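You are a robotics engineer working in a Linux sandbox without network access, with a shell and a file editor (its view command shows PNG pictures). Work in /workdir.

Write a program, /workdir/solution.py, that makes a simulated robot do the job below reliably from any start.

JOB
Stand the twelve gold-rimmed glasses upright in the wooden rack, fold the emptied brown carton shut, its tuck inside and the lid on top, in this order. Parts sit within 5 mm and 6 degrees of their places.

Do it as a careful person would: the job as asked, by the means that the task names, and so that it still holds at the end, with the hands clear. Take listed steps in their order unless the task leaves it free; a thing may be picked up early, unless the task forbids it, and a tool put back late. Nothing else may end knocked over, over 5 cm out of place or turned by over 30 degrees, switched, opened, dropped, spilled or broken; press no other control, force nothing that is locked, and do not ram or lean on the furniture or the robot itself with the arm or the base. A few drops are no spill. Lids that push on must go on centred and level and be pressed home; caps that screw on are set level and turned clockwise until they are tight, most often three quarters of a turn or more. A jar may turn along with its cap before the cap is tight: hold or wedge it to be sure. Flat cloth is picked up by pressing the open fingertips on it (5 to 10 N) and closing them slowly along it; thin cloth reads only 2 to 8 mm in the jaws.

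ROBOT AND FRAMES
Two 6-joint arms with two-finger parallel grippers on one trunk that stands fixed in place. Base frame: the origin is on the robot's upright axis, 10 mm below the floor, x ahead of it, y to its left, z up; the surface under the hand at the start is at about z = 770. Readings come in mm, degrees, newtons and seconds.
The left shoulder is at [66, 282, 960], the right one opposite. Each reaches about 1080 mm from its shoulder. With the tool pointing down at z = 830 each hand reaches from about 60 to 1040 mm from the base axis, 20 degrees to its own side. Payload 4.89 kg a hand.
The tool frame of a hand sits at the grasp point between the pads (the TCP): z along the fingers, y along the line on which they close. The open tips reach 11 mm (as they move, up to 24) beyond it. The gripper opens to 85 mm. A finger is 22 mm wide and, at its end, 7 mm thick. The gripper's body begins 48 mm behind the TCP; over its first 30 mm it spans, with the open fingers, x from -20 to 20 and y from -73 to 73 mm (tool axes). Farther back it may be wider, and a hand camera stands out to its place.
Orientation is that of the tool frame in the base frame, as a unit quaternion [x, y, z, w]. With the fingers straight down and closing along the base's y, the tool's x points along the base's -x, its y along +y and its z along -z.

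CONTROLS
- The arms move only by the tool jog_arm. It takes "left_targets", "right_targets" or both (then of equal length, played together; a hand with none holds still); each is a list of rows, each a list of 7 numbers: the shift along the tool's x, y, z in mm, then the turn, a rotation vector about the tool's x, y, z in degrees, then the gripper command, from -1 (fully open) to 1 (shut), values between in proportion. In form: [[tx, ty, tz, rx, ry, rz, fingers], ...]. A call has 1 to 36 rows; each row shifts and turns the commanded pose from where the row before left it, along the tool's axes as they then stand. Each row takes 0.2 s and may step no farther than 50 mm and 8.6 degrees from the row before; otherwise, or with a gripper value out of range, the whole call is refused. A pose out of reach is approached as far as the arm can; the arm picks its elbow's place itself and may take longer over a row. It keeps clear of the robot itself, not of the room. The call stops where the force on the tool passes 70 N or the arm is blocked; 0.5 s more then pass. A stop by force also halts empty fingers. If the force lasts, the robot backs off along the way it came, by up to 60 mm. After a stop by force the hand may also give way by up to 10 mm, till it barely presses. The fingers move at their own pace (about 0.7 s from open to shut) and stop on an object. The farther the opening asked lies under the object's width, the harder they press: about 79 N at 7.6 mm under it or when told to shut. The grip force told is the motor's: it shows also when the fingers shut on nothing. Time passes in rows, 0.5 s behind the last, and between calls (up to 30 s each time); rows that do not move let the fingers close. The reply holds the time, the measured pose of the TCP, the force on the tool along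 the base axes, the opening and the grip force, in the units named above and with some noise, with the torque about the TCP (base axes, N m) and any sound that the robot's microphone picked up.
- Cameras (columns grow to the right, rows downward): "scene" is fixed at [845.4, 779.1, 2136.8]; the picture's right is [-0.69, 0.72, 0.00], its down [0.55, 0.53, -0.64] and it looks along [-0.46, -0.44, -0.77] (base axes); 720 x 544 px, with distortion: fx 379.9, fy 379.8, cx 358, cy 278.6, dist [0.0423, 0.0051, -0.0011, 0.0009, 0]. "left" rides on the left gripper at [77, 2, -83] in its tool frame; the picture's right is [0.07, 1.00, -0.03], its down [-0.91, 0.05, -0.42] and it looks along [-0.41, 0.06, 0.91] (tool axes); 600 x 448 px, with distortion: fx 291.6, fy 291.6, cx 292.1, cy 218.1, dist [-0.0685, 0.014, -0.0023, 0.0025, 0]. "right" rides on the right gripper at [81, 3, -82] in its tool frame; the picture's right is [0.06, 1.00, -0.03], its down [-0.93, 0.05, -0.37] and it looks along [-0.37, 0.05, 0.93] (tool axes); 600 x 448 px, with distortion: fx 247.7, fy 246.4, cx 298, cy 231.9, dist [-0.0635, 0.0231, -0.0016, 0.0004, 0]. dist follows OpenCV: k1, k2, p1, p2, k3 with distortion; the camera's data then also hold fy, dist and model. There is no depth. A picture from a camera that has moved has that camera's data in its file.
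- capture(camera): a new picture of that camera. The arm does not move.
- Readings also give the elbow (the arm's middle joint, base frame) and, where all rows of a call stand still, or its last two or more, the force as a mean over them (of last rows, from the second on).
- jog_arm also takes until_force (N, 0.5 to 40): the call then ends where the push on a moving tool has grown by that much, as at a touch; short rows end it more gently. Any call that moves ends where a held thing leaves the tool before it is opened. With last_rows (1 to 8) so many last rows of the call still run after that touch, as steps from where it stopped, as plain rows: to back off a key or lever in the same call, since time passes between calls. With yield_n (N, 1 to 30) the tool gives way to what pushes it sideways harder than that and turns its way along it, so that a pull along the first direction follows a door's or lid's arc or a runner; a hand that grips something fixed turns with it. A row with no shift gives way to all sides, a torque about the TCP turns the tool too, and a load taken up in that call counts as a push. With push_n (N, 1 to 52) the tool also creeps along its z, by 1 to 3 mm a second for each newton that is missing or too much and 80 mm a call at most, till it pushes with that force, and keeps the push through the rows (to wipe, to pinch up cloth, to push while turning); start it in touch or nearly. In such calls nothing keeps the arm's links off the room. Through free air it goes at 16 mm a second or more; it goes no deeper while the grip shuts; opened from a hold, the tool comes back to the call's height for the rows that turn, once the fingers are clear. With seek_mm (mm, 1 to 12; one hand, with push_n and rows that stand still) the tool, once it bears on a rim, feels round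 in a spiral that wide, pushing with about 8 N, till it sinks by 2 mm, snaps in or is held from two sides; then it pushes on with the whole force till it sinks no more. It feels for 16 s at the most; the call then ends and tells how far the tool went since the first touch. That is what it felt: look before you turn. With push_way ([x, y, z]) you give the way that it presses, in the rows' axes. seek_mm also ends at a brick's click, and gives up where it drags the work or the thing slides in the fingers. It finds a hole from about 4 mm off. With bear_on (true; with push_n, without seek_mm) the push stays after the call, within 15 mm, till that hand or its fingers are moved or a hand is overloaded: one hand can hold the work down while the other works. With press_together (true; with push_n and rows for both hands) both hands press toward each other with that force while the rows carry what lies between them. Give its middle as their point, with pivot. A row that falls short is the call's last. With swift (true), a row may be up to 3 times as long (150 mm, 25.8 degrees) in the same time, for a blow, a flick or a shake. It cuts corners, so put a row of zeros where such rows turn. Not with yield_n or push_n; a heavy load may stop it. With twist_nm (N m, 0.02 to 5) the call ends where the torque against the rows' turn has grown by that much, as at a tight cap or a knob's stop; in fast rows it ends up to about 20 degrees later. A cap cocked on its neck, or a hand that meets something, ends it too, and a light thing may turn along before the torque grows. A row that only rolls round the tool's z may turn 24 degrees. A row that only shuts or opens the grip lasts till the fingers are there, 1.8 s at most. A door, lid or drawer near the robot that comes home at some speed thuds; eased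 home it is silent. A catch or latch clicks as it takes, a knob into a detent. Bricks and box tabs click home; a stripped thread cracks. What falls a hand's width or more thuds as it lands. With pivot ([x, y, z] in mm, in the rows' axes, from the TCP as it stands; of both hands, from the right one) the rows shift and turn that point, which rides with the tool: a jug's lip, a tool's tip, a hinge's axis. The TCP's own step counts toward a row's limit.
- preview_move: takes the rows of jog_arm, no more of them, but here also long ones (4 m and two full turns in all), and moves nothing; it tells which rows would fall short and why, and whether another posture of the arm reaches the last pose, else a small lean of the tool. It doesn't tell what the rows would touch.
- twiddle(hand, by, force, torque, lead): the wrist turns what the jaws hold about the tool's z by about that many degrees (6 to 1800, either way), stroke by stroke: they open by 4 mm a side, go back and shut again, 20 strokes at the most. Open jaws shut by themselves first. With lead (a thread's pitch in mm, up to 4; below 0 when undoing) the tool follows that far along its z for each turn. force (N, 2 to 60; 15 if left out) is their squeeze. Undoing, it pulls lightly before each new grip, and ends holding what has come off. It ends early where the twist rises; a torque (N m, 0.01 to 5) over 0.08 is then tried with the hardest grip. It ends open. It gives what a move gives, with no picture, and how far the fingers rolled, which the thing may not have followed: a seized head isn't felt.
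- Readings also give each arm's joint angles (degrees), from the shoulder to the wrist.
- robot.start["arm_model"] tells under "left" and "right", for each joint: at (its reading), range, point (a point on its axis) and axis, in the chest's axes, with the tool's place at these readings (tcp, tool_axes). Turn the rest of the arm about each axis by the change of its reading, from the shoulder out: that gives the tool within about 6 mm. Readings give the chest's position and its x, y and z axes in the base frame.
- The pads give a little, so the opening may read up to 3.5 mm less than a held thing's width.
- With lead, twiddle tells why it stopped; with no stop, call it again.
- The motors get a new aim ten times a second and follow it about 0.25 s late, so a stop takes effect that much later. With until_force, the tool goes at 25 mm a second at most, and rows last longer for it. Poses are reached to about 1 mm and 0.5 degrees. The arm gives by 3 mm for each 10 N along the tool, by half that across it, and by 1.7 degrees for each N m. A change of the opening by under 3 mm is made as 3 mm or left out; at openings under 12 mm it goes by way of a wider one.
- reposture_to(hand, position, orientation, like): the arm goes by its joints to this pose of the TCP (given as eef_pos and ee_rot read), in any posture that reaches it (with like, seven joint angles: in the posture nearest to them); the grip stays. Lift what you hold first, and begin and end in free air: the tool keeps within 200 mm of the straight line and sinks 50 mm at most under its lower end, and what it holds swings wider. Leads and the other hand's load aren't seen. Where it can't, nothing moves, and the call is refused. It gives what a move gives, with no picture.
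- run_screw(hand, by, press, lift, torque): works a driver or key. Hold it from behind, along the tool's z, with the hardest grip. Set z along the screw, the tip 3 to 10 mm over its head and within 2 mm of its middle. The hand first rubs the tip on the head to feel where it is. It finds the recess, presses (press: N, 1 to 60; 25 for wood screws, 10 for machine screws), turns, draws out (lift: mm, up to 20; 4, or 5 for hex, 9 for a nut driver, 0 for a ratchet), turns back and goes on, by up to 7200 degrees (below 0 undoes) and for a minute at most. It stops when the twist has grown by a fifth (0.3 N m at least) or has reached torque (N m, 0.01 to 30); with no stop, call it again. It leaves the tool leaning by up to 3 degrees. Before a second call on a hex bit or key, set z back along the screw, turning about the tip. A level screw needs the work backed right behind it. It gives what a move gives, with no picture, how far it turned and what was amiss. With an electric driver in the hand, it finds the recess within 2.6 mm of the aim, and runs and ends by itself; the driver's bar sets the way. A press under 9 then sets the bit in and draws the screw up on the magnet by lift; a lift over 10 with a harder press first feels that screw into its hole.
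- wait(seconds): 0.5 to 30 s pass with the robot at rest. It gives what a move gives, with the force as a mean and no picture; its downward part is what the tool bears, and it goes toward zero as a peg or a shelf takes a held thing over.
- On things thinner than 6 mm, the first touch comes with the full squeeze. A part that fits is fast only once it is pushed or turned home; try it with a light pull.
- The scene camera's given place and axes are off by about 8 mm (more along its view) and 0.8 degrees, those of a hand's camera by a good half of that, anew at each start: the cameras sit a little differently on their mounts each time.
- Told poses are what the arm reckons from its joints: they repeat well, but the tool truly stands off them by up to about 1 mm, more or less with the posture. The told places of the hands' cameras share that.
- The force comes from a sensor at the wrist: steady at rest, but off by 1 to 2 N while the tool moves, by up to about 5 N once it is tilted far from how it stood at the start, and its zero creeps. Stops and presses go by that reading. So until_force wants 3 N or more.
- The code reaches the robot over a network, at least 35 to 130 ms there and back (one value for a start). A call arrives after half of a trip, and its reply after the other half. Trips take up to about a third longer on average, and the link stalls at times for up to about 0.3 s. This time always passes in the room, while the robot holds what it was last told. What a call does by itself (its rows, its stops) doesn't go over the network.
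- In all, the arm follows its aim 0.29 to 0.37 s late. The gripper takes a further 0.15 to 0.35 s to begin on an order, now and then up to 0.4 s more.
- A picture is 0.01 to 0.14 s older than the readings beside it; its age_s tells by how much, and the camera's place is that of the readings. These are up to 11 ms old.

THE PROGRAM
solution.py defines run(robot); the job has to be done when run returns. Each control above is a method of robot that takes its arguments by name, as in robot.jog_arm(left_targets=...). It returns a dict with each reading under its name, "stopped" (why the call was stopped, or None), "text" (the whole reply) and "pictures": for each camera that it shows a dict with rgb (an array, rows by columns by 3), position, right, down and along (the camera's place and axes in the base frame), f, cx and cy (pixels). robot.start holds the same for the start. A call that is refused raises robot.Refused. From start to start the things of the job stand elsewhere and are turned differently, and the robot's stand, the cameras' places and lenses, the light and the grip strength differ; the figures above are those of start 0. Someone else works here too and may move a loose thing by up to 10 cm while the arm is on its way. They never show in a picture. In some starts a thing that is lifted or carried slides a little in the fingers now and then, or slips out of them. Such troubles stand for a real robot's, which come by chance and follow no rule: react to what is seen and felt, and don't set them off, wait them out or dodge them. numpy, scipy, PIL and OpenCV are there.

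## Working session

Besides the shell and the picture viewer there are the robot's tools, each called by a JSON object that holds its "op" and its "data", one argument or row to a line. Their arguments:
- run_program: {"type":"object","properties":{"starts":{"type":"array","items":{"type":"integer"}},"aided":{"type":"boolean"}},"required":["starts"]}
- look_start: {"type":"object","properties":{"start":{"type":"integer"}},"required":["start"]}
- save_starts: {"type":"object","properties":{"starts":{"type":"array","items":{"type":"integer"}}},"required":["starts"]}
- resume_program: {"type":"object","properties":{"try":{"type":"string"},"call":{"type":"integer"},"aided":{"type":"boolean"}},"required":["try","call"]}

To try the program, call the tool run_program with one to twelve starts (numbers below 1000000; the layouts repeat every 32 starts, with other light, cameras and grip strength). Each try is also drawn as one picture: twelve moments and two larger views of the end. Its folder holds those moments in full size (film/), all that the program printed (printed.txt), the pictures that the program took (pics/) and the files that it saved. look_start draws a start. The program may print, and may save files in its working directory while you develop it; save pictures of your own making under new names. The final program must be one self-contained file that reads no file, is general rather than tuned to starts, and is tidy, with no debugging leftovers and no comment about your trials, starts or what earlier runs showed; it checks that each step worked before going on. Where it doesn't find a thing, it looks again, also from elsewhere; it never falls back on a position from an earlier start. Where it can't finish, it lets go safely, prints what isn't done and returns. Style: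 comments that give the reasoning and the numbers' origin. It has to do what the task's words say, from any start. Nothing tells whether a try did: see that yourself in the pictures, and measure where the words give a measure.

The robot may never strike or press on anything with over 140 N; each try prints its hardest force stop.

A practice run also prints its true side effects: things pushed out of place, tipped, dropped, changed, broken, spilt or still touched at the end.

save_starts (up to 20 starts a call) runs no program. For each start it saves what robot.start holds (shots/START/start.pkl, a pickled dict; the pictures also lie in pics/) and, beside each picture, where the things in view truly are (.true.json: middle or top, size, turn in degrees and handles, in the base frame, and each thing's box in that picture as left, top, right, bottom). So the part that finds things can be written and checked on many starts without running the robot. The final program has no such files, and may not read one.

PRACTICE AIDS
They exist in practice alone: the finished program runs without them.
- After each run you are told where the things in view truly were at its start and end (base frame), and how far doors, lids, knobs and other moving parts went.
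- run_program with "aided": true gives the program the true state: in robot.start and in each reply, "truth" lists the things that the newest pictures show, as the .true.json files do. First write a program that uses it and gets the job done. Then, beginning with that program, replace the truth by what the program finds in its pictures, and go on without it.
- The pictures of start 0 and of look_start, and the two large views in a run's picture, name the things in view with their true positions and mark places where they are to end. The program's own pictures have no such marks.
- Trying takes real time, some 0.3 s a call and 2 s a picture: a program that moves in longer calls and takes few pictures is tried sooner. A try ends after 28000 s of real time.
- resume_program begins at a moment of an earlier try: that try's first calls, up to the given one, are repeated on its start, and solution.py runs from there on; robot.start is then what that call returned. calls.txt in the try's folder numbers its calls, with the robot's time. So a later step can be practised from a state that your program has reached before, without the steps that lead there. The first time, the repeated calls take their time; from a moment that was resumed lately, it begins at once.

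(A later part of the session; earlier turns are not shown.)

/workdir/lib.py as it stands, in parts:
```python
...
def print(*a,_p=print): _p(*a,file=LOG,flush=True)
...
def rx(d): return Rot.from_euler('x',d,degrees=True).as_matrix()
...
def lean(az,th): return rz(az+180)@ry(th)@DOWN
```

```bash
cd /workdir && ls && cat lib.py && cat e6.py && cat lg.sh up.py vt.py off.py kin.py
```

```text
e1.py
e2.py
e3.py
e4.py
e5.py
e6.py
e7.py
e8.py
e8b.py
e9.py
kin.py
lg.sh
lib.py
off.py
pics
runs
shots
solution.py
start0
summ.py
up.py
v
vt.py
import numpy as np, cv2, json, pickle
from scipy.spatial.transform import Rotation as Rot, Slerp
np.set_printoptions(precision=2,suppress=True,linewidth=200)
LOG=open('log.txt','w')
def print(*a,_p=print): _p(*a,file=LOG,flush=True)
def unit(v):
    v=np.asarray(v,float); return v/np.linalg.norm(v)
def frame(z,x):
    z=unit(z); x=np.asarray(x,float); x=unit(x-z*(x@z)); return np.column_stack([x,np.cross(z,x),z])
def rz(d): return Rot.from_euler('z',d,degrees=True).as_matrix()
def ry(d): return Rot.from_euler('y',d,degrees=True).as_matrix()
def rx(d): return Rot.from_euler('x',d,degrees=True).as_matrix()
DOWN=frame([0,0,-1],[-1,0,0]); Z=np.array([0,0,1.])
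def G(gap): return float(np.clip(1-2*gap/85.,-1,1))
class Bot:
    def __init__(s,robot):
        s.r=robot; s.last=robot.start; s.g={h:G(robot.start[h+'_finger_gap']) for h in('left','right')}
        s.cmd={h:s.pose(h) for h in ('left','right')}
        s.cam={'left':(np.array([76.6,3,-83.2]),np.array([[0.0712,-0.9071,-0.4149],[0.9968,0.0501,0.0612],[-0.0347,-0.418,0.9078]])),'right':(np.array([81,3.1,-81.2]),np.array([[0.0612,-0.9276,-0.3687],[0.9977,0.0461,0.0494],[-0.0288,-0.3709,0.9282]]))}
        s.n=0
    def pose(s,h):
        return np.array(s.last[h+'_eef_pos'],float), Rot.from_quat(s.last[h+'_ee_rot']).as_matrix()
    def path(s,h,wps,step=45,turn=8):
        p,R=s.cmd[h]; out=[]
        for w in wps:
            q,Q=np.array(w[0],float),w[1]
            if len(w)>2 and w[2] is not None: s.g[h]=w[2]
            a,e=split(R),split(Q); p0=p
            n=max(1,int(np.ceil(np.linalg.norm(q-p)/step)))
            while True:
                Rs=[R]+[join(a+(e-a)*(i+1)/n) for i in range(n)]
                rv=[Rot.from_matrix(A.T@B).as_rotvec(degrees=True) for A,B in zip(Rs,Rs[1:])]
                m=np.linalg.norm(rv,axis=1).max()
                if m<=turn: break
                n=max(n+1,int(n*m/turn))
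            if n==1 and abs(e[2]-a[2])>180: raise Exception('wrap')
            d=(q-p)/n
            for i in range(n):
                row=[float(x) for x in(*(R.T@d),*rv[i],s.g[h])]; R=Rs[i+1]; p=p+d
                out.append((row,p,R))
        return out
    def go(s,h,wps,step=45,turn=8,tag='',**kw):
        P=s.path(h,wps,step,turn)
        for i in range(0,len(P),36):
            ch=P[i:i+36]
            s.last=s.r.jog_arm(**{h+'_targets':[c[0] for c in ch]},**kw)
            if s.last['stopped']:
                import re
                m=re.search(r'row (\d+)',s.last['stopped'])
                if m and "row's line" in s.last['stopped']:
                    k=int(m.group(1))-1; a=s.cmd[h] if k==0 else ch[k-1][1:]; e=ch[k][1:]
                    d=e[0]-a[0]; t=(s.pose(h)[0]-a[0])@d/max(d@d,1e-9)
                    s.cmd[h]=(a[0]+t*d,a[1]@Rot.from_rotvec(np.clip(t,0,1)*Rot.from_matrix(a[1].T@e[1]).as_rotvec()).as_matrix())
                else: s.cmd[h]=s.pose(h)
                break
            s.cmd[h]=ch[-1][1:]
            if 'out of reach' in s.last['text']: s.show(h,'REACH'); s.cmd[h]=s.pose(h); break
        s.show(h,tag or 'go'); return s.last
    def campose(s,h,eye,target,up):
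        eye=np.array(eye,float)
        z=unit(np.array(target,float)-eye); d=-np.array(up,float); d=unit(d-z*(d@z)); C=np.column_stack([np.cross(d,z),d,z])
        t,K=s.cam[h]; R=Rot.from_matrix(C@K.T).as_matrix()
        return eye-R@t,R
    def still(s,h,n=2,g=None,tag='still',**kw):
        if g is not None: s.g[h]=g
        s.last=s.r.jog_arm(**{h+'_targets':[[0,0,0,0,0,0,float(s.g[h])]]*n},**kw)
        s.show(h,tag); return s.last
    def show(s,h,tag=''):
        l=s.last; p,R=s.pose(h)
        print(tag,h[0],'t',l['t'],p,'e',p-s.cmd[h][0],Rot.from_matrix(R@s.cmd[h][1].T).as_rotvec(degrees=True).round(1),'F',l.get(h+'_mean force',l[h+'_force']),'gap',l[h+'_finger_gap'],l[h+'_grasp_force'],l['stopped'] or '',{k:v for k,v in l.items() if k not in s.r.start and k not in('truth','pictures') and 'allow' not in k and 'mean' not in k} or '')
    def cap(s,c):
        r=s.r.capture(camera=c); s.truth=r.get('truth',[]); s.n+=1
        pickle.dump({'pic':r['pictures'][c],'truth':s.truth,'last':{k:v for k,v in s.last.items() if k not in('pictures','truth')},'cmd':s.cmd},open(f'cap{s.n:03d}_{c}.pkl','wb'))
        return r
    def moved(s,hinges=False):
        old=[t['centre'] for t in s.r.start.get('truth',[])]
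        for t in s.truth:
            if 'brown' in t['name'] and 'now' in t:
                if hinges: print('    ',t['name'][13:],t['now'],t['pivot'],t['centre'])
            elif min([np.linalg.norm(np.array(t['centre'])-o) for o in old]+[9])>1.5 and any(k in t['name'] for k in('gold','brown','rack')): print('    ',t['name'][-6:],t['centre'],t.get('tilt'),t.get('yaw'))
def carton_truth(tr):
    g=np.array([t['centre'] for t in tr if 'gold' in t['name']]); c=g.mean(0)
    ct=[t for t in tr if t['name']=='brown carton'][0]
    R=rz(ct['yaw']+90); l=(g-c)@R
    ij=np.column_stack([np.round(l[:,0]/(ct['size'][1]/3.1)),np.round(l[:,1]/(ct['size'][0]/4.03)-.5)+.5])
    A=np.linalg.lstsq(ij,(g-c)[:,:2],rcond=None)[0]
    yaw=np.degrees(np.arctan2(A[0,1]-2*A[1,0],A[0,0]+2*A[1,1]))
    return c,yaw,np.linalg.norm(A,axis=1),ct['foot_top_z']
def tip(g): return 11+np.sqrt(57.5**2-(g/2-5.5)**2)-44
def split(R):
    z=R[:,2]; ax=np.cross(-Z,z); n=np.linalg.norm(ax); sw=ax/max(n,1e-9)*np.degrees(np.arctan2(n,-z[2]))
    T=Rot.from_rotvec(-sw,degrees=True).as_matrix()@R@DOWN.T
    return np.array([sw[0],sw[1],np.degrees(np.arctan2(T[1,0],T[0,0]))])
def join(v): return Rot.from_rotvec([v[0],v[1],0],degrees=True).as_matrix()@rz(v[2])@DOWN
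def lean(az,th): return rz(az+180)@ry(th)@DOWN
def run(robot):
    b=Bot(robot); L,Rt='left','right'
    c,yaw,pitch,(z0,z1)=carton_truth(robot.start['truth']); sc=pitch[1]/51.3; GH=63.3*sc; z1=c[2]+GH/2
    T={t['name']:t for t in robot.start['truth']}; c0=np.array(T['brown carton']['centre']); y0=T['brown carton']['yaw']
    def cap(h,tag=''):
        b.cap(h); print('CAP',b.n,h,tag)
        for t in b.truth:
            if 'gold' not in t['name']:
                if t['name'] in T and 'size' in t and np.linalg.norm(np.subtract(t['centre'],T[t['name']]['centre']))>1.5: print('MOVED',t['name'],T[t['name']]['centre'],T[t['name']]['yaw'],t['centre'],t['yaw'])
                T[t['name']]=t
    def near(p):
        g=sorted([t for t in b.truth if 'gold' in t['name']],key=lambda t:np.linalg.norm(t['centre']-p))
        if not g: print('NOGLASS'); return None
        d=np.array(g[0]['centre'])-p
        print('  glass off',d,'tilt',g[0]['tilt'],'ODD' if np.linalg.norm(d)>3 else ''); return g[0]
    def cell(i,j,z):
        dy=T['brown carton']['yaw']-y0; dc=T['brown carton']['centre']-c0
        if np.linalg.norm(dc)<1.5: dc=0
        if abs(dy)<1.5: dy=0
        return np.array([*(c+dc+rz(yaw+dy)@[pitch[0]*(i-1),pitch[1]*(j-1.5),0])[:2],z])
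    def pocket(i,j):
        rk=T['wooden glass rack']; P=np.array(rk['centre'])+rz(rk['yaw']+90)@[62*sc*(i-1),62*sc*(j-1.5),0]; P[2]=z0+18*sc; return P
    b.go(L,[b.campose(L,[620,220,1200],[740,200,760],[-1,0,0])]); cap(L,'survey')
    b.go(Rt,[b.campose(Rt,[580,-150,1200],[700,-120,760],[-1,0,0])]); cap(Rt,'survey')
    C=cell(1,1.5,z1); K=pocket(1,1.5)
    b.go(Rt,[([450,-300,1000],DOWN)])
    for h,O,views in((L,C,[(-20,0,0),(-20,0,80),(10,0,-60),(35,0,-135)]),(Rt,K,[(-20,0,0),(-20,0,-80),(10,0,60),(35,0,135)])):
        for lean,_,az in views:
            R=rz(az)@ry(lean)@DOWN; t,Kc=b.cam[h]; ray=R@Kc@unit([0,-0.22,1])
            b.go(h,[(O-ray*(250 if h==L else 270)-R@t,R)]); print(b.last[h+'_joint angles']); cap(h,'calib')
        b.go(h,[([500,300,1000],DOWN) if h==L else ([480,-200,1000],rz(-90)@DOWN)])
    P=sorted([(i,j) for i in range(3) for j in range(4)],key=lambda k:-np.linalg.norm(pocket(*k)[:2]-[60,420]))
    PR=sorted(P[:6],key=lambda k:-np.linalg.norm(pocket(*k)[:2]-[60,-420])); PL=P[6:]
    cells=[(i,j) for i in (2,1,0) for j in range(4)]
    b.go(Rt,[([420,-350,1000],rz(-90)@DOWN)])
    for (i,j),pk in zip([k for k in cells if sum(k)%2==1],PL):
        print('UP',i,j,pk)
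        R=rz(yaw)@DOWN
        b.go(L,[(cell(i,j,z1+60),R,G(3))]); cap(L,'over')
        b.go(L,[(cell(i,j,z1+27),R)]);b.go(L,[(cell(i,j,z1-6),R)],step=5,until_force=4)
        b.still(L,1,G(45.8*sc-28)); foot=R.T@(cell(i,j,z1-GH)-b.pose(L)[0])
        b.go(L,[(b.cmd[L][0]+[0,0,GH+12],R)],step=12)
        b.go(L,[(np.r_[pocket(*pk)[:2],b.cmd[L][0][2]],R)]); cap(L,'carry'); near(b.pose(L)[0]+R@foot+Z*GH/2)
        b.go(L,[(pocket(*pk)+[0,0,6]-R@foot,R)],step=20); cap(L,'hover'); g=near(pocket(*pk)+[0,0,GH*.5+6])
        b.go(L,[(pocket(*pk)+[0,0,-18]-R@foot,R)],step=3,until_force=4); print('sunk',pocket(*pk)[2]-(b.pose(L)[0]+R@foot)[2])
        b.still(L,1,1); b.go(L,[(b.cmd[L][0]+[0,0,70],R)],step=20); cap(L,'placed'); near(pocket(*pk)+[0,0,GH*.5-10])
    for (i,j),pk in zip([(0,0),(0,2),(1,1),(1,3),(2,2),(2,0)],PR):
        print('FLIP',i,j,pk)
        R=lean(yaw-44,45); off=R@[-11,0,tip(39)]; W=39*sc; d=rz(yaw-44)@[1,0,0]; n=np.cross(Z,d)
        b.go(L,[(cell(i,j,z1+60)-off,R,G(W+4)),(cell(i,j,z1+35)-off,R)]); cap(L,'over')
        b.go(L,[(cell(i,j,z1+3)-off,R),(cell(i,j,z1-1)-off,R),(cell(i,j,z1-5)-off,R),(cell(i,j,z1-5)-off,R,G(W+.3))])
        p=cell(i,j,z1-11*sc-4)-off
        b.go(L,[(p,R)]+[(p+1.5*v,R) for v in (d,-d,n,-n,0*d)]+[(p,R,G(W-6))],step=3.1)
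        p=b.pose(L)[0]; print('depth',round(z1-(p+off)[2],1),round(b.last['left_finger_gap']/sc,1))
        rel=p-cell(i,j,z1); hgt=GH+5 if i==2 else 3
        b.go(L,[(p+[0,0,hgt],R),(p+[0,0,hgt],R),(cell(.5,j,z1+hgt)+rel,R),(cell(.5,j,z1+hgt)+rel,R),(cell(.5,j,z1+1)+rel,R),(cell(.5,j,z1+1)+rel,R,G(W+5))],step=12)
        R=lean(yaw-85,30); off=R@[-11,0,tip(41)]+rz(yaw-85)@[5,0,0]
        b.go(L,[(b.cmd[L][0]+[0,0,15],b.cmd[L][1]),(cell(.5,j,z1+10)-off,R,G(W+14))]); cap(L,'regrip'); near(cell(.5,j,z1-GH/2))
        b.go(L,[(cell(.5,j,z1-22)-off,R),(cell(.5,j,z1-22)-off,R,G(W-5))],step=10)
        gc=R.T@(cell(.5,j,z1-GH/2)-b.pose(L)[0])
        b.go(L,[(b.cmd[L][0]+[0,0,GH+20],R)],step=15); cap(L,'lifted'); near(b.pose(L)[0]+R@gc)
        up=5; a=rx(-up)@[0,-1,0]; H=np.array([440,20,z0+125])
        R1=lean(90,30); R2=rx(-90-up)@R1
        b.go(L,[(H+[0,0,20]-rx(-60)@R1@gc,rx(-60)@R1),(H-R2@gc,R2)])
        RR=rx(-20)@frame(-a,Z)
        b.go(Rt,[(H+a*(GH/2)-RR[:,2]*60,RR,G(60))]); cap(Rt,'offer'); g=near(H)
        if g is None or np.linalg.norm(g['centre']-H)>15:
            print('LOST'); cap('scene'); b.moved(); b.go(Rt,[([430,-250,1000],rz(-90)@DOWN)]); continue
        H=np.array(g['centre'])
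        b.go(Rt,[(H+a*(GH/2)-RR[:,2]*5,RR)],step=15)
        b.still(Rt,1,G(45*sc-7)); b.still(L,1,G(W+14))
        b.go(L,[(b.cmd[L][0]-R2[:,2]*50,R2),([520,300,980],DOWN)])
        q=b.pose(Rt)[0]; foot=RR.T@(H-a*GH/2-q)
        RD=rz(T['wooden glass rack']['yaw']+90+45)@ry(-20)@DOWN
        b.go(Rt,[(H+[0,-50,50],rz(-90)@ry(-20)@DOWN),(pocket(*pk)+[0,0,GH+10]-RD@foot,RD)]); cap(Rt,'carry'); near(pocket(*pk)+[0,0,GH*1.5+10])
        b.go(Rt,[(pocket(*pk)+[0,0,6]-RD@foot,RD)],step=20); cap(Rt,'hover'); g=near(pocket(*pk)+[0,0,GH*.5+6])
        b.go(Rt,[(pocket(*pk)+[0,0,-18]-RD@foot,RD)],step=3,until_force=4); print('sunk',pocket(*pk)[2]-(b.pose(Rt)[0]+RD@foot)[2])
        b.still(Rt,1,G(45*sc+9)); b.go(Rt,[(b.cmd[Rt][0]+[0,0,90],RD)]); cap(Rt,'placed'); near(pocket(*pk)+[0,0,GH*.5-10])
        b.go(Rt,[([430,-250,1000],rz(-90)@DOWN)])
    b.go(L,[b.campose(L,C+[-100,0,260],C+[20,0,0],[-1,0,0])+(-1,)]); cap(L,'empty'); cap('scene'); b.moved(True)
D=$1; grep -v "^go\|^still\|^CAP\|^\[" $D/log.txt | cut -c1-250 | tr '\n' ';' | sed 's/FLIP/\nFLIP/g; s/UP/\nUP/g; s/  */ /g; s/glass off//g; s/\(\.[0-9]\)[0-9]*/\1/g; s/tilt //g'; echo; grep "stopped" $D/log.txt | grep -v "as much as" | cut -c1-200
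import cv2,sys,numpy as np
# usage: up.py out scale cols files...   (file may have :x0,y0,x1,y1)
out,s,cols=sys.argv[1],float(sys.argv[2]),int(sys.argv[3])
ims=[]
for f in sys.argv[4:]:
    c=None
    if ':' in f: f,c=f.split(':')
    im=cv2.imread(f)
    if c:
        x0,y0,x1,y1=map(int,c.split(',')); im=im[y0:y1,x0:x1]
    im=cv2.resize(im,None,fx=s,fy=s,interpolation=cv2.INTER_CUBIC if s>=1 else cv2.INTER_AREA)
    cv2.putText(im,'/'.join(f.split('/')[-3::2])[:-4],(3,12),0,0.4,(0,255,255),1)
    ims.append(im)
H=max(i.shape[0] for i in ims);W=max(i.shape[1] for i in ims)
rows=(len(ims)+cols-1)//cols
M=np.zeros((H*rows,W*cols,3),np.uint8)
for k,i in enumerate(ims): M[k//cols*H:k//cols*H+i.shape[0],k%cols*W:k%cols*W+i.shape[1]]=i
cv2.imwrite('/workdir/v/'+out+'.png',M)
import numpy as np, cv2, json, pickle, glob
from scipy.spatial.transform import Rotation as Rot
def load(f):
    c=json.load(open(f[:-4]+'.json')); c={k:(np.array(v,float) if isinstance(v,list) else v) for k,v in c.items()}
    c['rgb']=cv2.imread(f)[:,:,::-1].copy(); return c
def project(c,P):
    P=np.asarray(P,float); d=(P-c['position'])@np.column_stack([c['right'],c['down'],c['along']])
    x=d[...,0]/d[...,2];y=d[...,1]/d[...,2];r2=x*x+y*y;k1,k2,p1,p2,k3=c['dist']
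    g=1+r2*(k1+r2*(k2+r2*k3))
    return np.stack([c['f']*(x*g+2*p1*x*y+p2*(r2+2*x*x))+c['cx'],c['fy']*(y*g+p1*(r2+2*y*y)+2*p2*x*y)+c['cy']],-1)
def rect(c,o,eu,ev,ur,vr,ppm,grid=10):
    u=np.arange(ur[0],ur[1],1/ppm);v=np.arange(vr[0],vr[1],1/ppm)
    P=np.array(o,float)+u[:,None,None]*np.array(eu)+v[None,:,None]*np.array(ev)
    m=project(c,P).astype(np.float32)
    im=cv2.remap(c['rgb'][:,:,::-1].copy(),m[...,0],m[...,1],cv2.INTER_CUBIC)
    if grid:
        for a in range(int(np.ceil(ur[0]/grid))*grid,int(ur[1]),grid):
            i=int((a-ur[0])*ppm); cv2.putText(im,str(a),(0,i+4),0,0.35,(0,255,255))
            for b in range(int(np.ceil(vr[0]/grid))*grid,int(vr[1]),grid):
                j=int((b-vr[0])*ppm); im[i,max(0,j-2):j+3]=(0,255,0); im[max(0,i-2):i+3,j]=(0,255,0)
        for b in range(int(np.ceil(vr[0]/grid))*grid,int(vr[1]),grid): cv2.putText(im,str(b),(int((b-vr[0])*ppm)-10,10),0,0.35,(0,255,255))
    return im
import builtins,os
src=open('/workdir/lib.py').read().replace("LOG=open('log.txt','w')","import sys;LOG=sys.stdout")
exec(src); exec(open('/workdir/kin.py').read())
def shot(s):
    st=pickle.load(open(f'/workdir/shots/{s}/start.pkl','rb'));th={}
    for c in ['scene','left','right']:
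        for t in json.load(open(f'/workdir/shots/{s}/pics/000_{c}.true.json'))['things']: th[t['name'],tuple(t['centre'])]=t
    return st,list(th.values())
class Kin:
    def __init__(s,start,h):
        m=start['arm_model'][h]; k=[0,1,3,4,5,6]
        s.at=np.radians(m['at'])[k]; s.rng=np.array(m['range'])[k]; s.pt=np.array(m['point'])[k]+start['chest position']; s.ax=np.array([unit(m['axis'][i]) for i in k])
        s.tcp=np.array(m['tcp'])+start['chest position']; s.R=Rot.from_matrix(np.array(m['tool_axes']).T).as_matrix()
    def fk(s,q):
        R=np.eye(3);t=np.zeros(3);P=[];A=[]
        Rs=Rot.from_rotvec(s.ax*(np.radians(q)-s.at)[:,None]).as_matrix()
        for i in range(6):
            P.append(R@s.pt[i]+t);A.append(R@s.ax[i])
            t=t+R@(s.pt[i]-Rs[i]@s.pt[i]);R=R@Rs[i]
        return R@s.tcp+t,R@s.R,np.array(P),np.array(A)
    def ik(s,p,R,q):
        q=np.array(q,float)
        for it in range(60):
            x,Q,P,A=s.fk(q)
            e=np.r_[(p-x)/300,Rot.from_matrix(R@Q.T).as_rotvec()]
            if np.linalg.norm(e)<1e-3: return q,True
            J=np.vstack([np.cross(A,x-P).T/300,A.T])
            dq=np.degrees(np.linalg.solve(J.T@J+1e-3*np.eye(6),J.T@e))
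            q+=dq*min(1,15/np.abs(dq).max()); q[2]=max(q[2],2)
        return q,False
```

```bash
cd /workdir && sed -i 's/for lean,_,az in views:/for ln,_,az in views:/; s/R=rz(az)@ry(lean)@DOWN/R=rz(az)@ry(ln)@DOWN/' e6.py && cat lib.py e6.py > solution.py && tail -5 runs/013_start0/calls.txt && python3 -c "
exec(open('off.py').read())
print(lean(0,30)); print(lean(90,30)); print(rx(-95)@lean(90,30))"
```

```text
104 156.6 s capture
105 158.7 s jog_arm
106 160.3 s jog_arm
107 161.9 s jog_arm
108 162.0 s capture
[[ 0.87 -0.    0.5 ]
 [-0.   -1.   -0.  ]
 [ 0.5   0.   -0.87]]
[[ 0.    1.    0.  ]
 [ 0.87 -0.    0.5 ]
 [ 0.5   0.   -0.87]]
[[ 0.    1.    0.  ]
 [ 0.42  0.   -0.91]
 [-0.91  0.   -0.42]]
```

{"op": "run_program", "data": {
  "starts": [0],
  "aided": true
}}

```text
start 0: the program ran to its end; ended at 497 s after 256 calls; force stops 0; side effects: none; picture: runs/014_start0/film.png
truly, at the start (base frame, mm): wooden glass rack middle [694.0, -105.0, 778.0], turned -74.0 degrees; gold-rimmed shot glass middle [853.0, 236.0, 803.0], turned -93.0 degrees; gold-rimmed shot glass middle [850.0, 185.0, 803.0], turned -93.0 degrees; gold-rimmed shot glass middle [848.0, 134.0, 803.0], turned -93.0 degrees; gold-rimmed shot glass middle [845.0, 82.0, 803.0], turned -93.0 degrees; gold-rimmed shot glass middle [800.0, 239.0, 803.0], turned -93.0 degrees; gold-rimmed shot glass middle [798.0, 188.0, 803.0], turned -93.0 degrees; gold-rimmed shot glass middle [795.0, 136.0, 803.0], turned -93.0 degrees; gold-rimmed shot glass middle [792.0, 85.0, 803.0], turned -93.0 degrees; gold-rimmed shot glass middle [748.0, 242.0, 803.0], turned -93.0 degrees; gold-rimmed shot glass middle [745.0, 190.0, 803.0], turned -93.0 degrees; gold-rimmed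 shot glass middle [742.0, 139.0, 803.0], turned -93.0 degrees; gold-rimmed shot glass middle [739.0, 88.0, 803.0], turned -93.0 degrees; brown carton middle [796.0, 162.0, 802.0], turned -93.0 degrees; kitchen scale tare button middle [664.0, 374.0, 789.0], slid to -0.0 (shut 0.0, open 2.0); brown carton slotted tuck middle [604.0, 172.0, 782.0], turned to 40.0 degrees (shut 0.0, open 80.0)
truly, at the end (base frame, mm): wooden glass rack middle [694.0, -108.0, 778.0], turned -74.0 degrees; gold-rimmed shot glass middle [687.0, -78.0, 809.0], turned -94.0 degrees; gold-rimmed shot glass middle [718.0, -198.0, 809.0], turned 64.0 degrees; gold-rimmed shot glass middle [645.0, -155.0, 809.0], turned -94.0 degrees; gold-rimmed shot glass middle [788.0, 68.0, 803.0], turned -96.0 degrees; gold-rimmed shot glass middle [702.0, -138.0, 809.0], turned 62.0 degrees; gold-rimmed shot glass middle [625.0, -94.0, 809.0], turned -95.0 degrees; gold-rimmed shot glass middle [779.0, -181.0, 809.0], turned 63.0 degrees; gold-rimmed shot glass middle [727.0, -2.0, 809.0], turned -95.0 degrees; gold-rimmed shot glass middle [611.0, -36.0, 809.0], turned -95.0 degrees; gold-rimmed shot glass middle [763.0, -120.0, 809.0], turned 65.0 degrees; gold-rimmed shot glass middle [667.0, -19.0, 809.0], turned -95.0 degrees; gold-rimmed shot glass middle [745.0, -60.0, 809.0], turned 68.0 degrees; brown carton middle [816.0, 139.0, 802.0], turned -101.0 degrees; brown carton lid middle [957.0, 111.0, 881.0], turned to 60.1 degrees (shut 0.0, open 100.0); brown carton front wall middle [704.0, 161.0, 771.0], turned to 90.0 degrees (shut 0.0, open 90.0)
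truly, parts that move: kitchen scale tare button slides from 0 (shut) to 2 (open) mm: -0 at the start, -0 to -0 on the way, -0 at the end; brown carton slotted tuck turns from 0 (shut) to 80 (open) degrees: 40 at the start, 40 to 40.1 on the way, 40.1 at the end; brown carton front wall turns from 0 (shut) to 90 (open) degrees: 90 at the start, 90 to 90 on the way, 90 at the end; brown carton lid turns from 0 (shut) to 100 (open) degrees: 60 at the start, 60 to 60.3 on the way, 60.1 at the end; brown carton back wall turns from 0 (shut) to 90 (open) degrees: 40.1 at the start, 40.1 to 44.1 on the way, 44.1 at the end; brown carton top flap turns from 0 (shut) to 100 (open) degrees: 87.1 at the start, 87.1 to 89.8 on the way, 89.8 at the end
```

```bash
cd /workdir && bash lg.sh runs/014_start0
```

```text
UP 2 1 (0, 1);  [ 1.6 -1.0 0.7 ] 3 ;  [ 1.1 -0.0 0.2] 3 ;sunk 9.4;  [ 2.1 -1.0 0.2] 0 ;
UP 2 3 (1, 2);  [ 0.8 -1.0 0.3 ] 2 ;  [ 0.5 -0.8 1.2] 2 ;sunk 9.5;  [ 1.5 -0.8 0.2] 0 ;
UP 1 0 (2, 3);  [-0.5 -2. 0.6 ] 2 ;  [-1.0 -0.7 0.2] 2 ;sunk 9.7;  [-2.0 -0.7 0.2] 0 ;
UP 1 2 (0, 2);  [-0.3 -0.3 0.1 ] 1 ;  [-0.7 0.2 0.2] 1 ;sunk 9.2;  [-0.7 0.2 0.2] 0 ;
UP 0 1 (1, 3);  [-0.7 -0.5 0.3 ] 2 ;  [-1.3 -1.5 0.2] 2 ;sunk 9.4;  [-2.3 -1.5 0.2] 0 ;
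UP 0 3 (0, 3);  [ 1.3 -0.9 0.1 ] 2 ;  [ 1.4 -1.4 1.2] 2 ;sunk 9.7;  [ 2.4 -1.4 0.2] 0 ;
FLIP 0 0 (2, 2);depth 10.6 38.3;  [-0.7 -1.4 0. ] 180 ;  [ 0.4 -1.5 0.4 ] 180 ;  [ 0. -1. 0.] 85 ;  [0.8 0.0 0.8] 1 ;  [0.8 0.0 0.2] 1 ;sunk 10.2;  [-0.1 0.0 0.2] 0 ;
FLIP 0 2 (2, 1);depth 10.9 38.3;MOVED brown carton [796.0, 162.0, 802.0] -93.0 [795.0, 159.0, 802.0] -92.0;  [-1.2 -0.0 0. ] 180 ;  [ 0.9 -1.0 0.8 ] 180 ;  [ 0. -1. 1.] 85 ;  [-0.2 -0.2 -0.1] 0 ;  [ 0.7 -0.2 0.2] 0 ;sunk 9.9;  [ 0.7 -0.2 0.2] 0 ;
FLIP 1 1 (2, 0);depth 11.0 38.3;MOVED brown carton [795.0, 159.0, 802.0] -92.0 [794.0, 156.0, 802.0] -91.0;  [-0.3 1.2 0. ] 180 ;  [ 0.7 0.4 -0.2 ] 180 ;  [ 0. -1. 2.] 85 ;  [ 0.5 -0.5 -0.1] 1 ;  [-0.4 -0.5 0.2] 1 ;sunk 9.4;  [ 0.5 -0.5 0.2] 0 ;
FLIP 1 3 (1, 1);depth 11.3 38.3;MOVED brown carton [794.0, 156.0, 802.0] -91.0 [795.0, 152.0, 802.0] -90.0;  [ 1.0 -0.1 0. ] 180 ;  [1.6 0.7 0.1 ] 180 ;  [-1. -1. 0.] 85 ;  [-0.5 -1.1 -0.1] 0 ;  [-0.5 -1.1 -0.7] 0 ;sunk 9.2;  [-0.5 -1.1 0.2] 0 ;
FLIP 2 2 (1, 0);depth 11.7 38.3;MOVED brown carton [795.0, 152.0, 802.0] -90.0 [793.0, 148.0, 802.0] -90.0;  [ 1.1 -1.7 0. ] 180 ;  [ 0.8 -1.1 0.3 ] 180 ;  [-1. -3. -4.] 88 ODD;  [-0.6 -1.4 0.8] 3 ;  [-0.6 -1.4 1.2] 3 ;sunk 9.7;  [-0.6 -0.4 0.2] 0 ;
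FLIP 2 0 (0, 0);depth 10.9 38.3;MOVED wooden glass rack [694.0, -105.0, 778.0] -74.0 [694.0, -108.0, 778.0] -74.0;MOVED brown carton [793.0, 148.0, 802.0] -90.0 [820.0, 136.0, 802.0] -100.0;  [15.2 -1.6 0. ] 180 ODD;MOVED brown carton [820.0, 136.0, 802.0] -100.0 [816.0, 139.0, 802.0] -101.0;  [ 8.1 2.8 -30.9 ] 180 ODD;  [171. -56. -85.] 0 ODD;LOST; s rack [694.0, -108.0, 778.0] 0 -74.0; glass [687.0, -78.0, 809.0] 0 -94.0; glass [718.0, -198.0, 809.0] 0 64.0; glass [645.0, -155.0, 809.0] 0 -94.0; glass [788.0, 68.0, 803.0] 180 -96.0; glass [702.0, -138.0, 809.0] 0 62.0; glass [625.0, -94.0, 809.0] 0 -95.0; glass [779.0, -181.0, 809.0] 0 63.0; glass [727.0, -2.0, 809.0] 0 -95.0; glass [611.0, -36.0, 809.0] 0 -95.0; glass [763.0, -120.0, 809.0] 0 65.0; glass [667.0, -19.0, 809.0] 0 -95.0; glass [745.0, -60.0, 809.0] 0 68.0; carton [816.0, 139.0, 802.0] 0 -101.0; s rack [694.0, -108.0, 778.0] 0 -74.0; glass [687.0, -78.0, 809.0] 0 -94.0; glass [718.0, -198.0, 809.0] 0 64.0; glass [645.0, -155.0, 809.0] 0 -94.0; glass [788.0, 68.0, 803.0] 180 -96.0; glass [702.0, -138.0, 809.0] 0 62.0; glass [625.0, -94.0, 809.0] 0 -95.0; glass [779.0, -181.0, 809.0] 0 63.0; glass [727.0, -2.0, 809.0] 0 -95.0; glass [611.0, -36.0, 809.0] 0 -95.0; glass [763.0, -120.0, 809.0] 0 65.0; glass [667.0, -19.0, 809.0] 0 -95.0; glass [745.0, -60.0, 809.0] 0 68.0; carton [816.0, 139.0, 802.0] 0 -101.0; lid 60.1 [942.0, 114.0, 820.0] [957.0, 111.0, 881.0]; front wall 90.0 [736.0, 155.0, 771.0] [704.0, 161.0, 771.0];
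go l t 481.2 [779.6  68.4 874. ] e [0. 0. 0.] [0. 0. 0.] F [1.0, 0.7, -0.9] gap 33.8 0.0 stopped in row 3 (left hand): the held thing left the tool; the commanded pose is now the measured one {'stoppe
```

View /workdir/runs/014_start0/film.png

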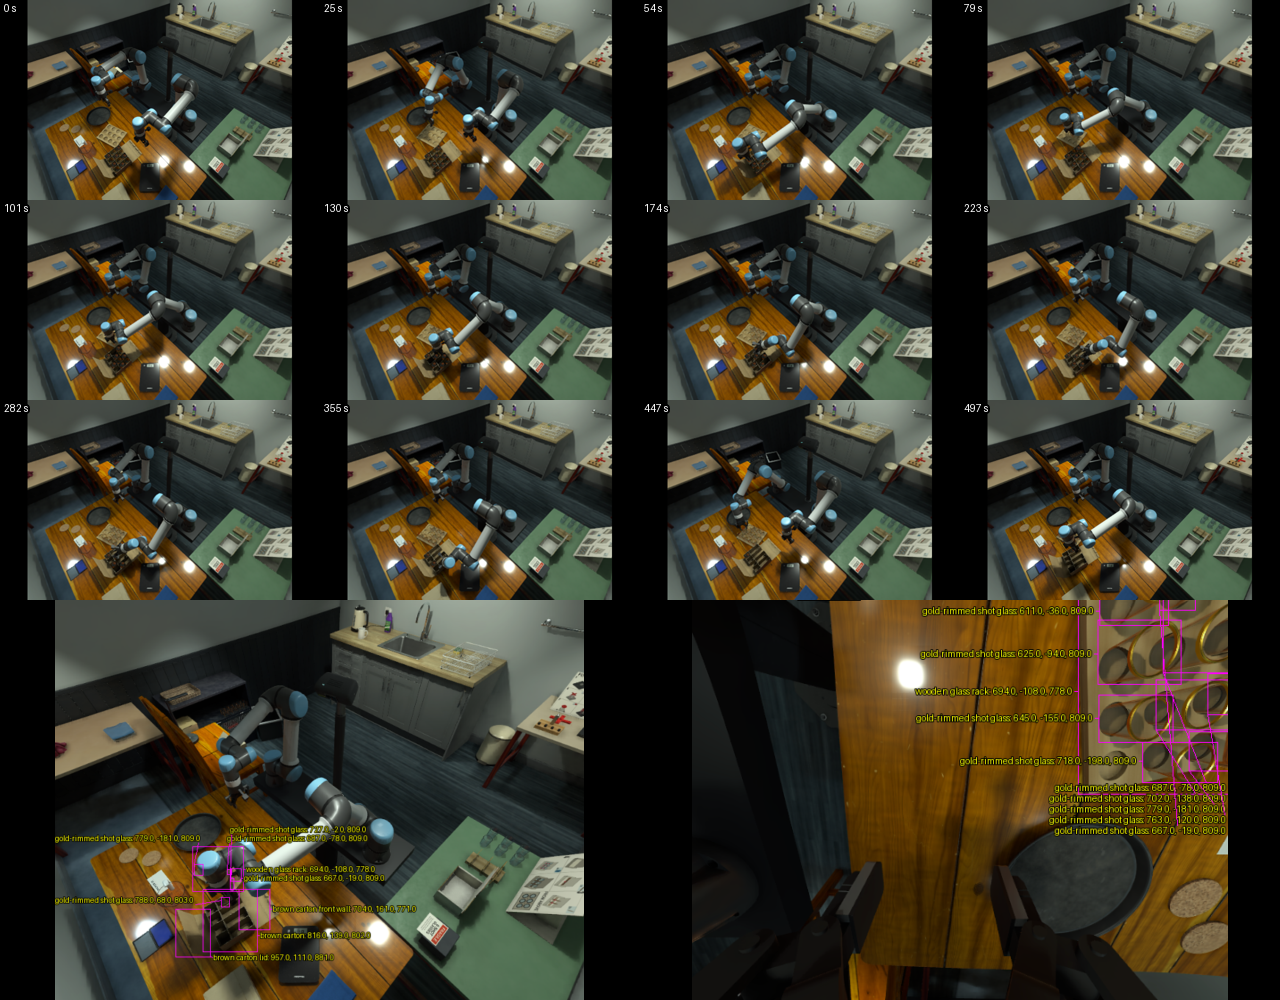

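```bash
cd /workdir && awk '/FLIP 2 2/,0' runs/014_start0/log.txt | grep -v "glass \[" | cut -c1-190 | sed 's/  */ /g' | head -60
```

```text
FLIP 2 2 (1, 0)
go l t 398.2 [842.6 180.3 895.3] e [ 0.18 -3.45 1.7 ] [ 0.2 -0.3 -0.4] F [1.2, 1.0, -1.0] gap 43.7 0.1 
CAP 63 left over
go l t 401.0 [842.6 180.4 855. ] e [ 0.18 -3.35 1.4 ] [ 0.2 -0.2 -0.6] F [0.9, 1.0, -0.5] gap 39.5 0.2 
go l t 404.2 [843. 180.2 846.9] e [ 0.58 -3.55 3.33] [ 0. -0.4 -0.6] F [1.4, 0.9, 2.9] gap 38.4 43.3 
depth 11.7 38.3
go l t 410.2 [763.8 178.3 849.8] e [ 0.03 -1.97 1.9 ] [ 0.1 -0.3 -0.6] F [1.1, 1.8, 0.2] gap 44.1 0.0 
go l t 412.4 [768.6 182. 871.2] e [-0.03 -2.45 1.49] [ 0.3 -0.4 -0.6] F [1.0, 0.2, -0.6] gap 52.8 0.0 
CAP 64 left regrip
MOVED brown carton [795.0, 152.0, 802.0] -90.0 [793.0, 148.0, 802.0] -90.0
 glass off [ 1.14 -1.73 0. ] tilt 180 
go l t 415.4 [767.2 178.4 839. ] e [ 0.57 -2.05 1.29] [ 0.2 -0.3 -0.5] F [1.1, 0.4, -0.2] gap 39.5 38.5 
go l t 417.4 [766.5 177.8 922.7] e [-0.13 -2.65 1.56] [ 0.2 -0.3 -0.5] F [1.0, 0.1, -1.4] gap 39.5 38.5 
CAP 65 left lifted
 glass off [ 0.84 -1.13 0.3 ] tilt 180 
go l t 423.9 [439.1 56.5 894.9] e [-0.4 0.23 -0.6 ] [ 0.2 -0.3 -0.4] F [2.0, 0.3, -1.5] gap 38.8 34.9 
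go r t 426.8 [439.5 -67.3 922. ] e [-0.5 -1.33 -0.12] [-0.1 0.2 -0.1] F [-0.2, -3.4, -0.1] gap 60.0 0.0 
CAP 66 right offer
 glass off [-1. -3. -4.] tilt 88 ODD
go r t 428.5 [438.7 -19.8 894.3] e [-0.3 -0.67 -0.58] [-0.1 0.1 -0. ] F [-0.2, -3.4, -0.6] gap 60.0 0.0 
still r t 430.8 [438.7 -20. 894.3] e [-0.3 -0.87 -0.58] [-0.1 0.2 -0.1] F [-0.37, -3.58, -0.41] gap 45.2 47.0 
still l t 432.2 [438.9 56.4 894.7] e [-0.6 0.13 -0.8 ] [ 0.4 -0.2 -0.3] F [1.47, 0.34, -1.18] gap 52.8 0.1 
go l t 436.2 [521.2 299. 980.4] e [ 1.2 -1. 0.4] [ 0.1 -0.2 -0.5] F [0.3, -0.2, -0.3] gap 52.8 0.1 
go r t 443.2 [ 719.3 -196.9 929.7] e [-0.1 -1.38 0.29] [ 0.1 -0.1 -0.4] F [-0.4, -1.9, -1.0] gap 45.2 47.1 
CAP 67 right carry
 glass off [-0.69 -1.41 0.81] tilt 3 
go r t 444.9 [ 718.6 -197. 862.5] e [-0.8 -1.48 0.52] [ 0.1 -0.1 -0.4] F [0.0, -1.9, -1.4] gap 45.2 47.3 
CAP 68 right hover
 glass off [-0.69 -1.41 1.25] tilt 3 
go r t 447.4 [ 719. -196.7 846.2] e [-0.4 -1.18 0. ] [0.1 0. 0.1] F [0.4, -2.0, -0.1] gap 45.2 46.7 stopped in row 9 (right hand): the force on the tool changed by as much as was asked
sunk 9.77962510047189
still r t 448.8 [ 718.9 -196.7 846.2] e [-0.5 -1.18 0. ] [0.1 0. 0.1] F [0.21, -2.19, -0.36] gap 54.0 0.2 
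go r t 450.0 [ 718.4 -197. 936.3] e [-1. -1.48 0.1 ] [-0.2 0.1 -0.1] F [-0.2, -1.3, -0.7] gap 54.0 0.0 
CAP 69 right placed
 glass off [-0.69 -0.41 0.25] tilt 0 
go r t 455.0 [ 429. -250.6 1000.8] e [-1. -0.6 0.8] [-0.2 -0. -0. ] F [0.2, -1.1, -0.7] gap 54.0 0.1 
FLIP 2 0 (0, 0)
go l t 459.6 [840. 73.1 895.4] e [-0.33 -3.83 1.8 ] [ 0.2 -0.2 -0.6] F [1.2, 0.7, -0.8] gap 42.9 0.1 
CAP 70 left over
go l t 462.3 [839.8 73.5 854.5] e [-0.53 -3.43 0.9 ] [ 0.3 -0.3 -0.5] F [1.1, 0.8, -0.8] gap 39.9 0.1 
go l t 465.5 [840.6 74. 847.7] e [ 0.27 -2.93 4.13] [ 0. -0.4 -0.6] F [0.1, 1.9, 5.8] gap 38.4 39.0 
depth 10.9 38.3
go l t 471.1 [760.8 71.4 852.4] e [-0.57 -2.67 3.7 ] [ 0.1 -0.6 -0.6] F [1.6, 2.4, 4.3] gap 44.5 2.1 
go l t 473.3 [765.6 75.5 871.7] e [-0.94 -2.14 1.99] [ 0.1 -0.4 -0.5] F [0.7, 0.9, -0.6] gap 53.6 0.0 
CAP 71 left regrip
MOVED wooden glass rack [694.0, -105.0, 778.0] -74.0 [694.0, -108.0, 778.0] -74.0
MOVED brown carton [793.0, 148.0, 802.0] -90.0 [820.0, 136.0, 802.0] -100.0
 glass off [15.21 -1.68 0. ] tilt 180 ODD
go l t 480.1 [780.5 67.9 843.1] e [-0.06 -3.51 5.39] [ 0.1 -0.4 -0.5] F [0.6, -0.3, 7.7] gap 36.1 4.2 
go l t 481.2 [779.6 68.4 874. ] e [0. 0. 0.] [0. 0. 0.] F [1.0, 0.7, -0.9] gap 33.8 0.0 stopped in row 3 (left hand): the held thing left the tool; the commanded pose is now the measured on
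CAP 72 left lifted
MOVED brown carton [820.0, 136.0, 802.0] -100.0 [816.0, 139.0, 802.0] -101.0
 glass off [ 8.11 2.82 -30.9 ] tilt 180 ODD
go l t 487.7 [440.2 60.8 893.6] e [ 0.02 0.57 -0.12] [-0.2 0. -0.2] F [1.9, -0.2, -1.1] gap 33.4 0.0 
go r t 490.3 [438.7 -66.8 922.7] e [-1.3 -0.83 0.58] [-0.2 -0.2 0.3] F [0.4, -3.9, -0.7] gap 60.0 0.1 
CAP 73 right offer
 glass off [171. -56. -85.] tilt 0 ODD
LOST
CAP 74 scene 
 s rack [694.0, -108.0, 778.0] 0 -74.0
```

```bash
cd /workdir && ls runs/014_start0/pics | grep png | tail -22 | tr '\n' ' '
```

```text
220_right.png 224_left.png 229_left.png 233_left.png 236_right.png 243_right.png 245_right.png 249_right.png 253_left.png 258_left.png 261_left.png 265_right.png 271_right.png 273_right.png 278_right.png 281_left.png 287_left.png 290_left.png 293_right.png 294_scene.png 297_left.png 298_scene.png 
```

```bash
cd /workdir && P=runs/014_start0/pics; python3 up.py a 1 2 $P/281_left.png $P/287_left.png $P/290_left.png $P/297_left.png; tail -22 runs/014_start0/calls.txt | tr '\n' ';'
```

```text
235 448.8 s jog_arm;236 450.0 s jog_arm;237 450.1 s capture;238 455.0 s jog_arm;239 459.6 s jog_arm;240 459.7 s capture;241 462.3 s jog_arm;242 465.5 s jog_arm;243 471.1 s jog_arm;244 473.3 s jog_arm;245 473.4 s capture;246 480.1 s jog_arm;247 481.2 s jog_arm;248 481.3 s capture;249 487.7 s jog_arm;250 490.3 s jog_arm;251 490.4 s capture;252 490.6 s capture;253 493.3 s jog_arm;254 496.9 s jog_arm;255 497.0 s capture;256 497.2 s capture;
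```

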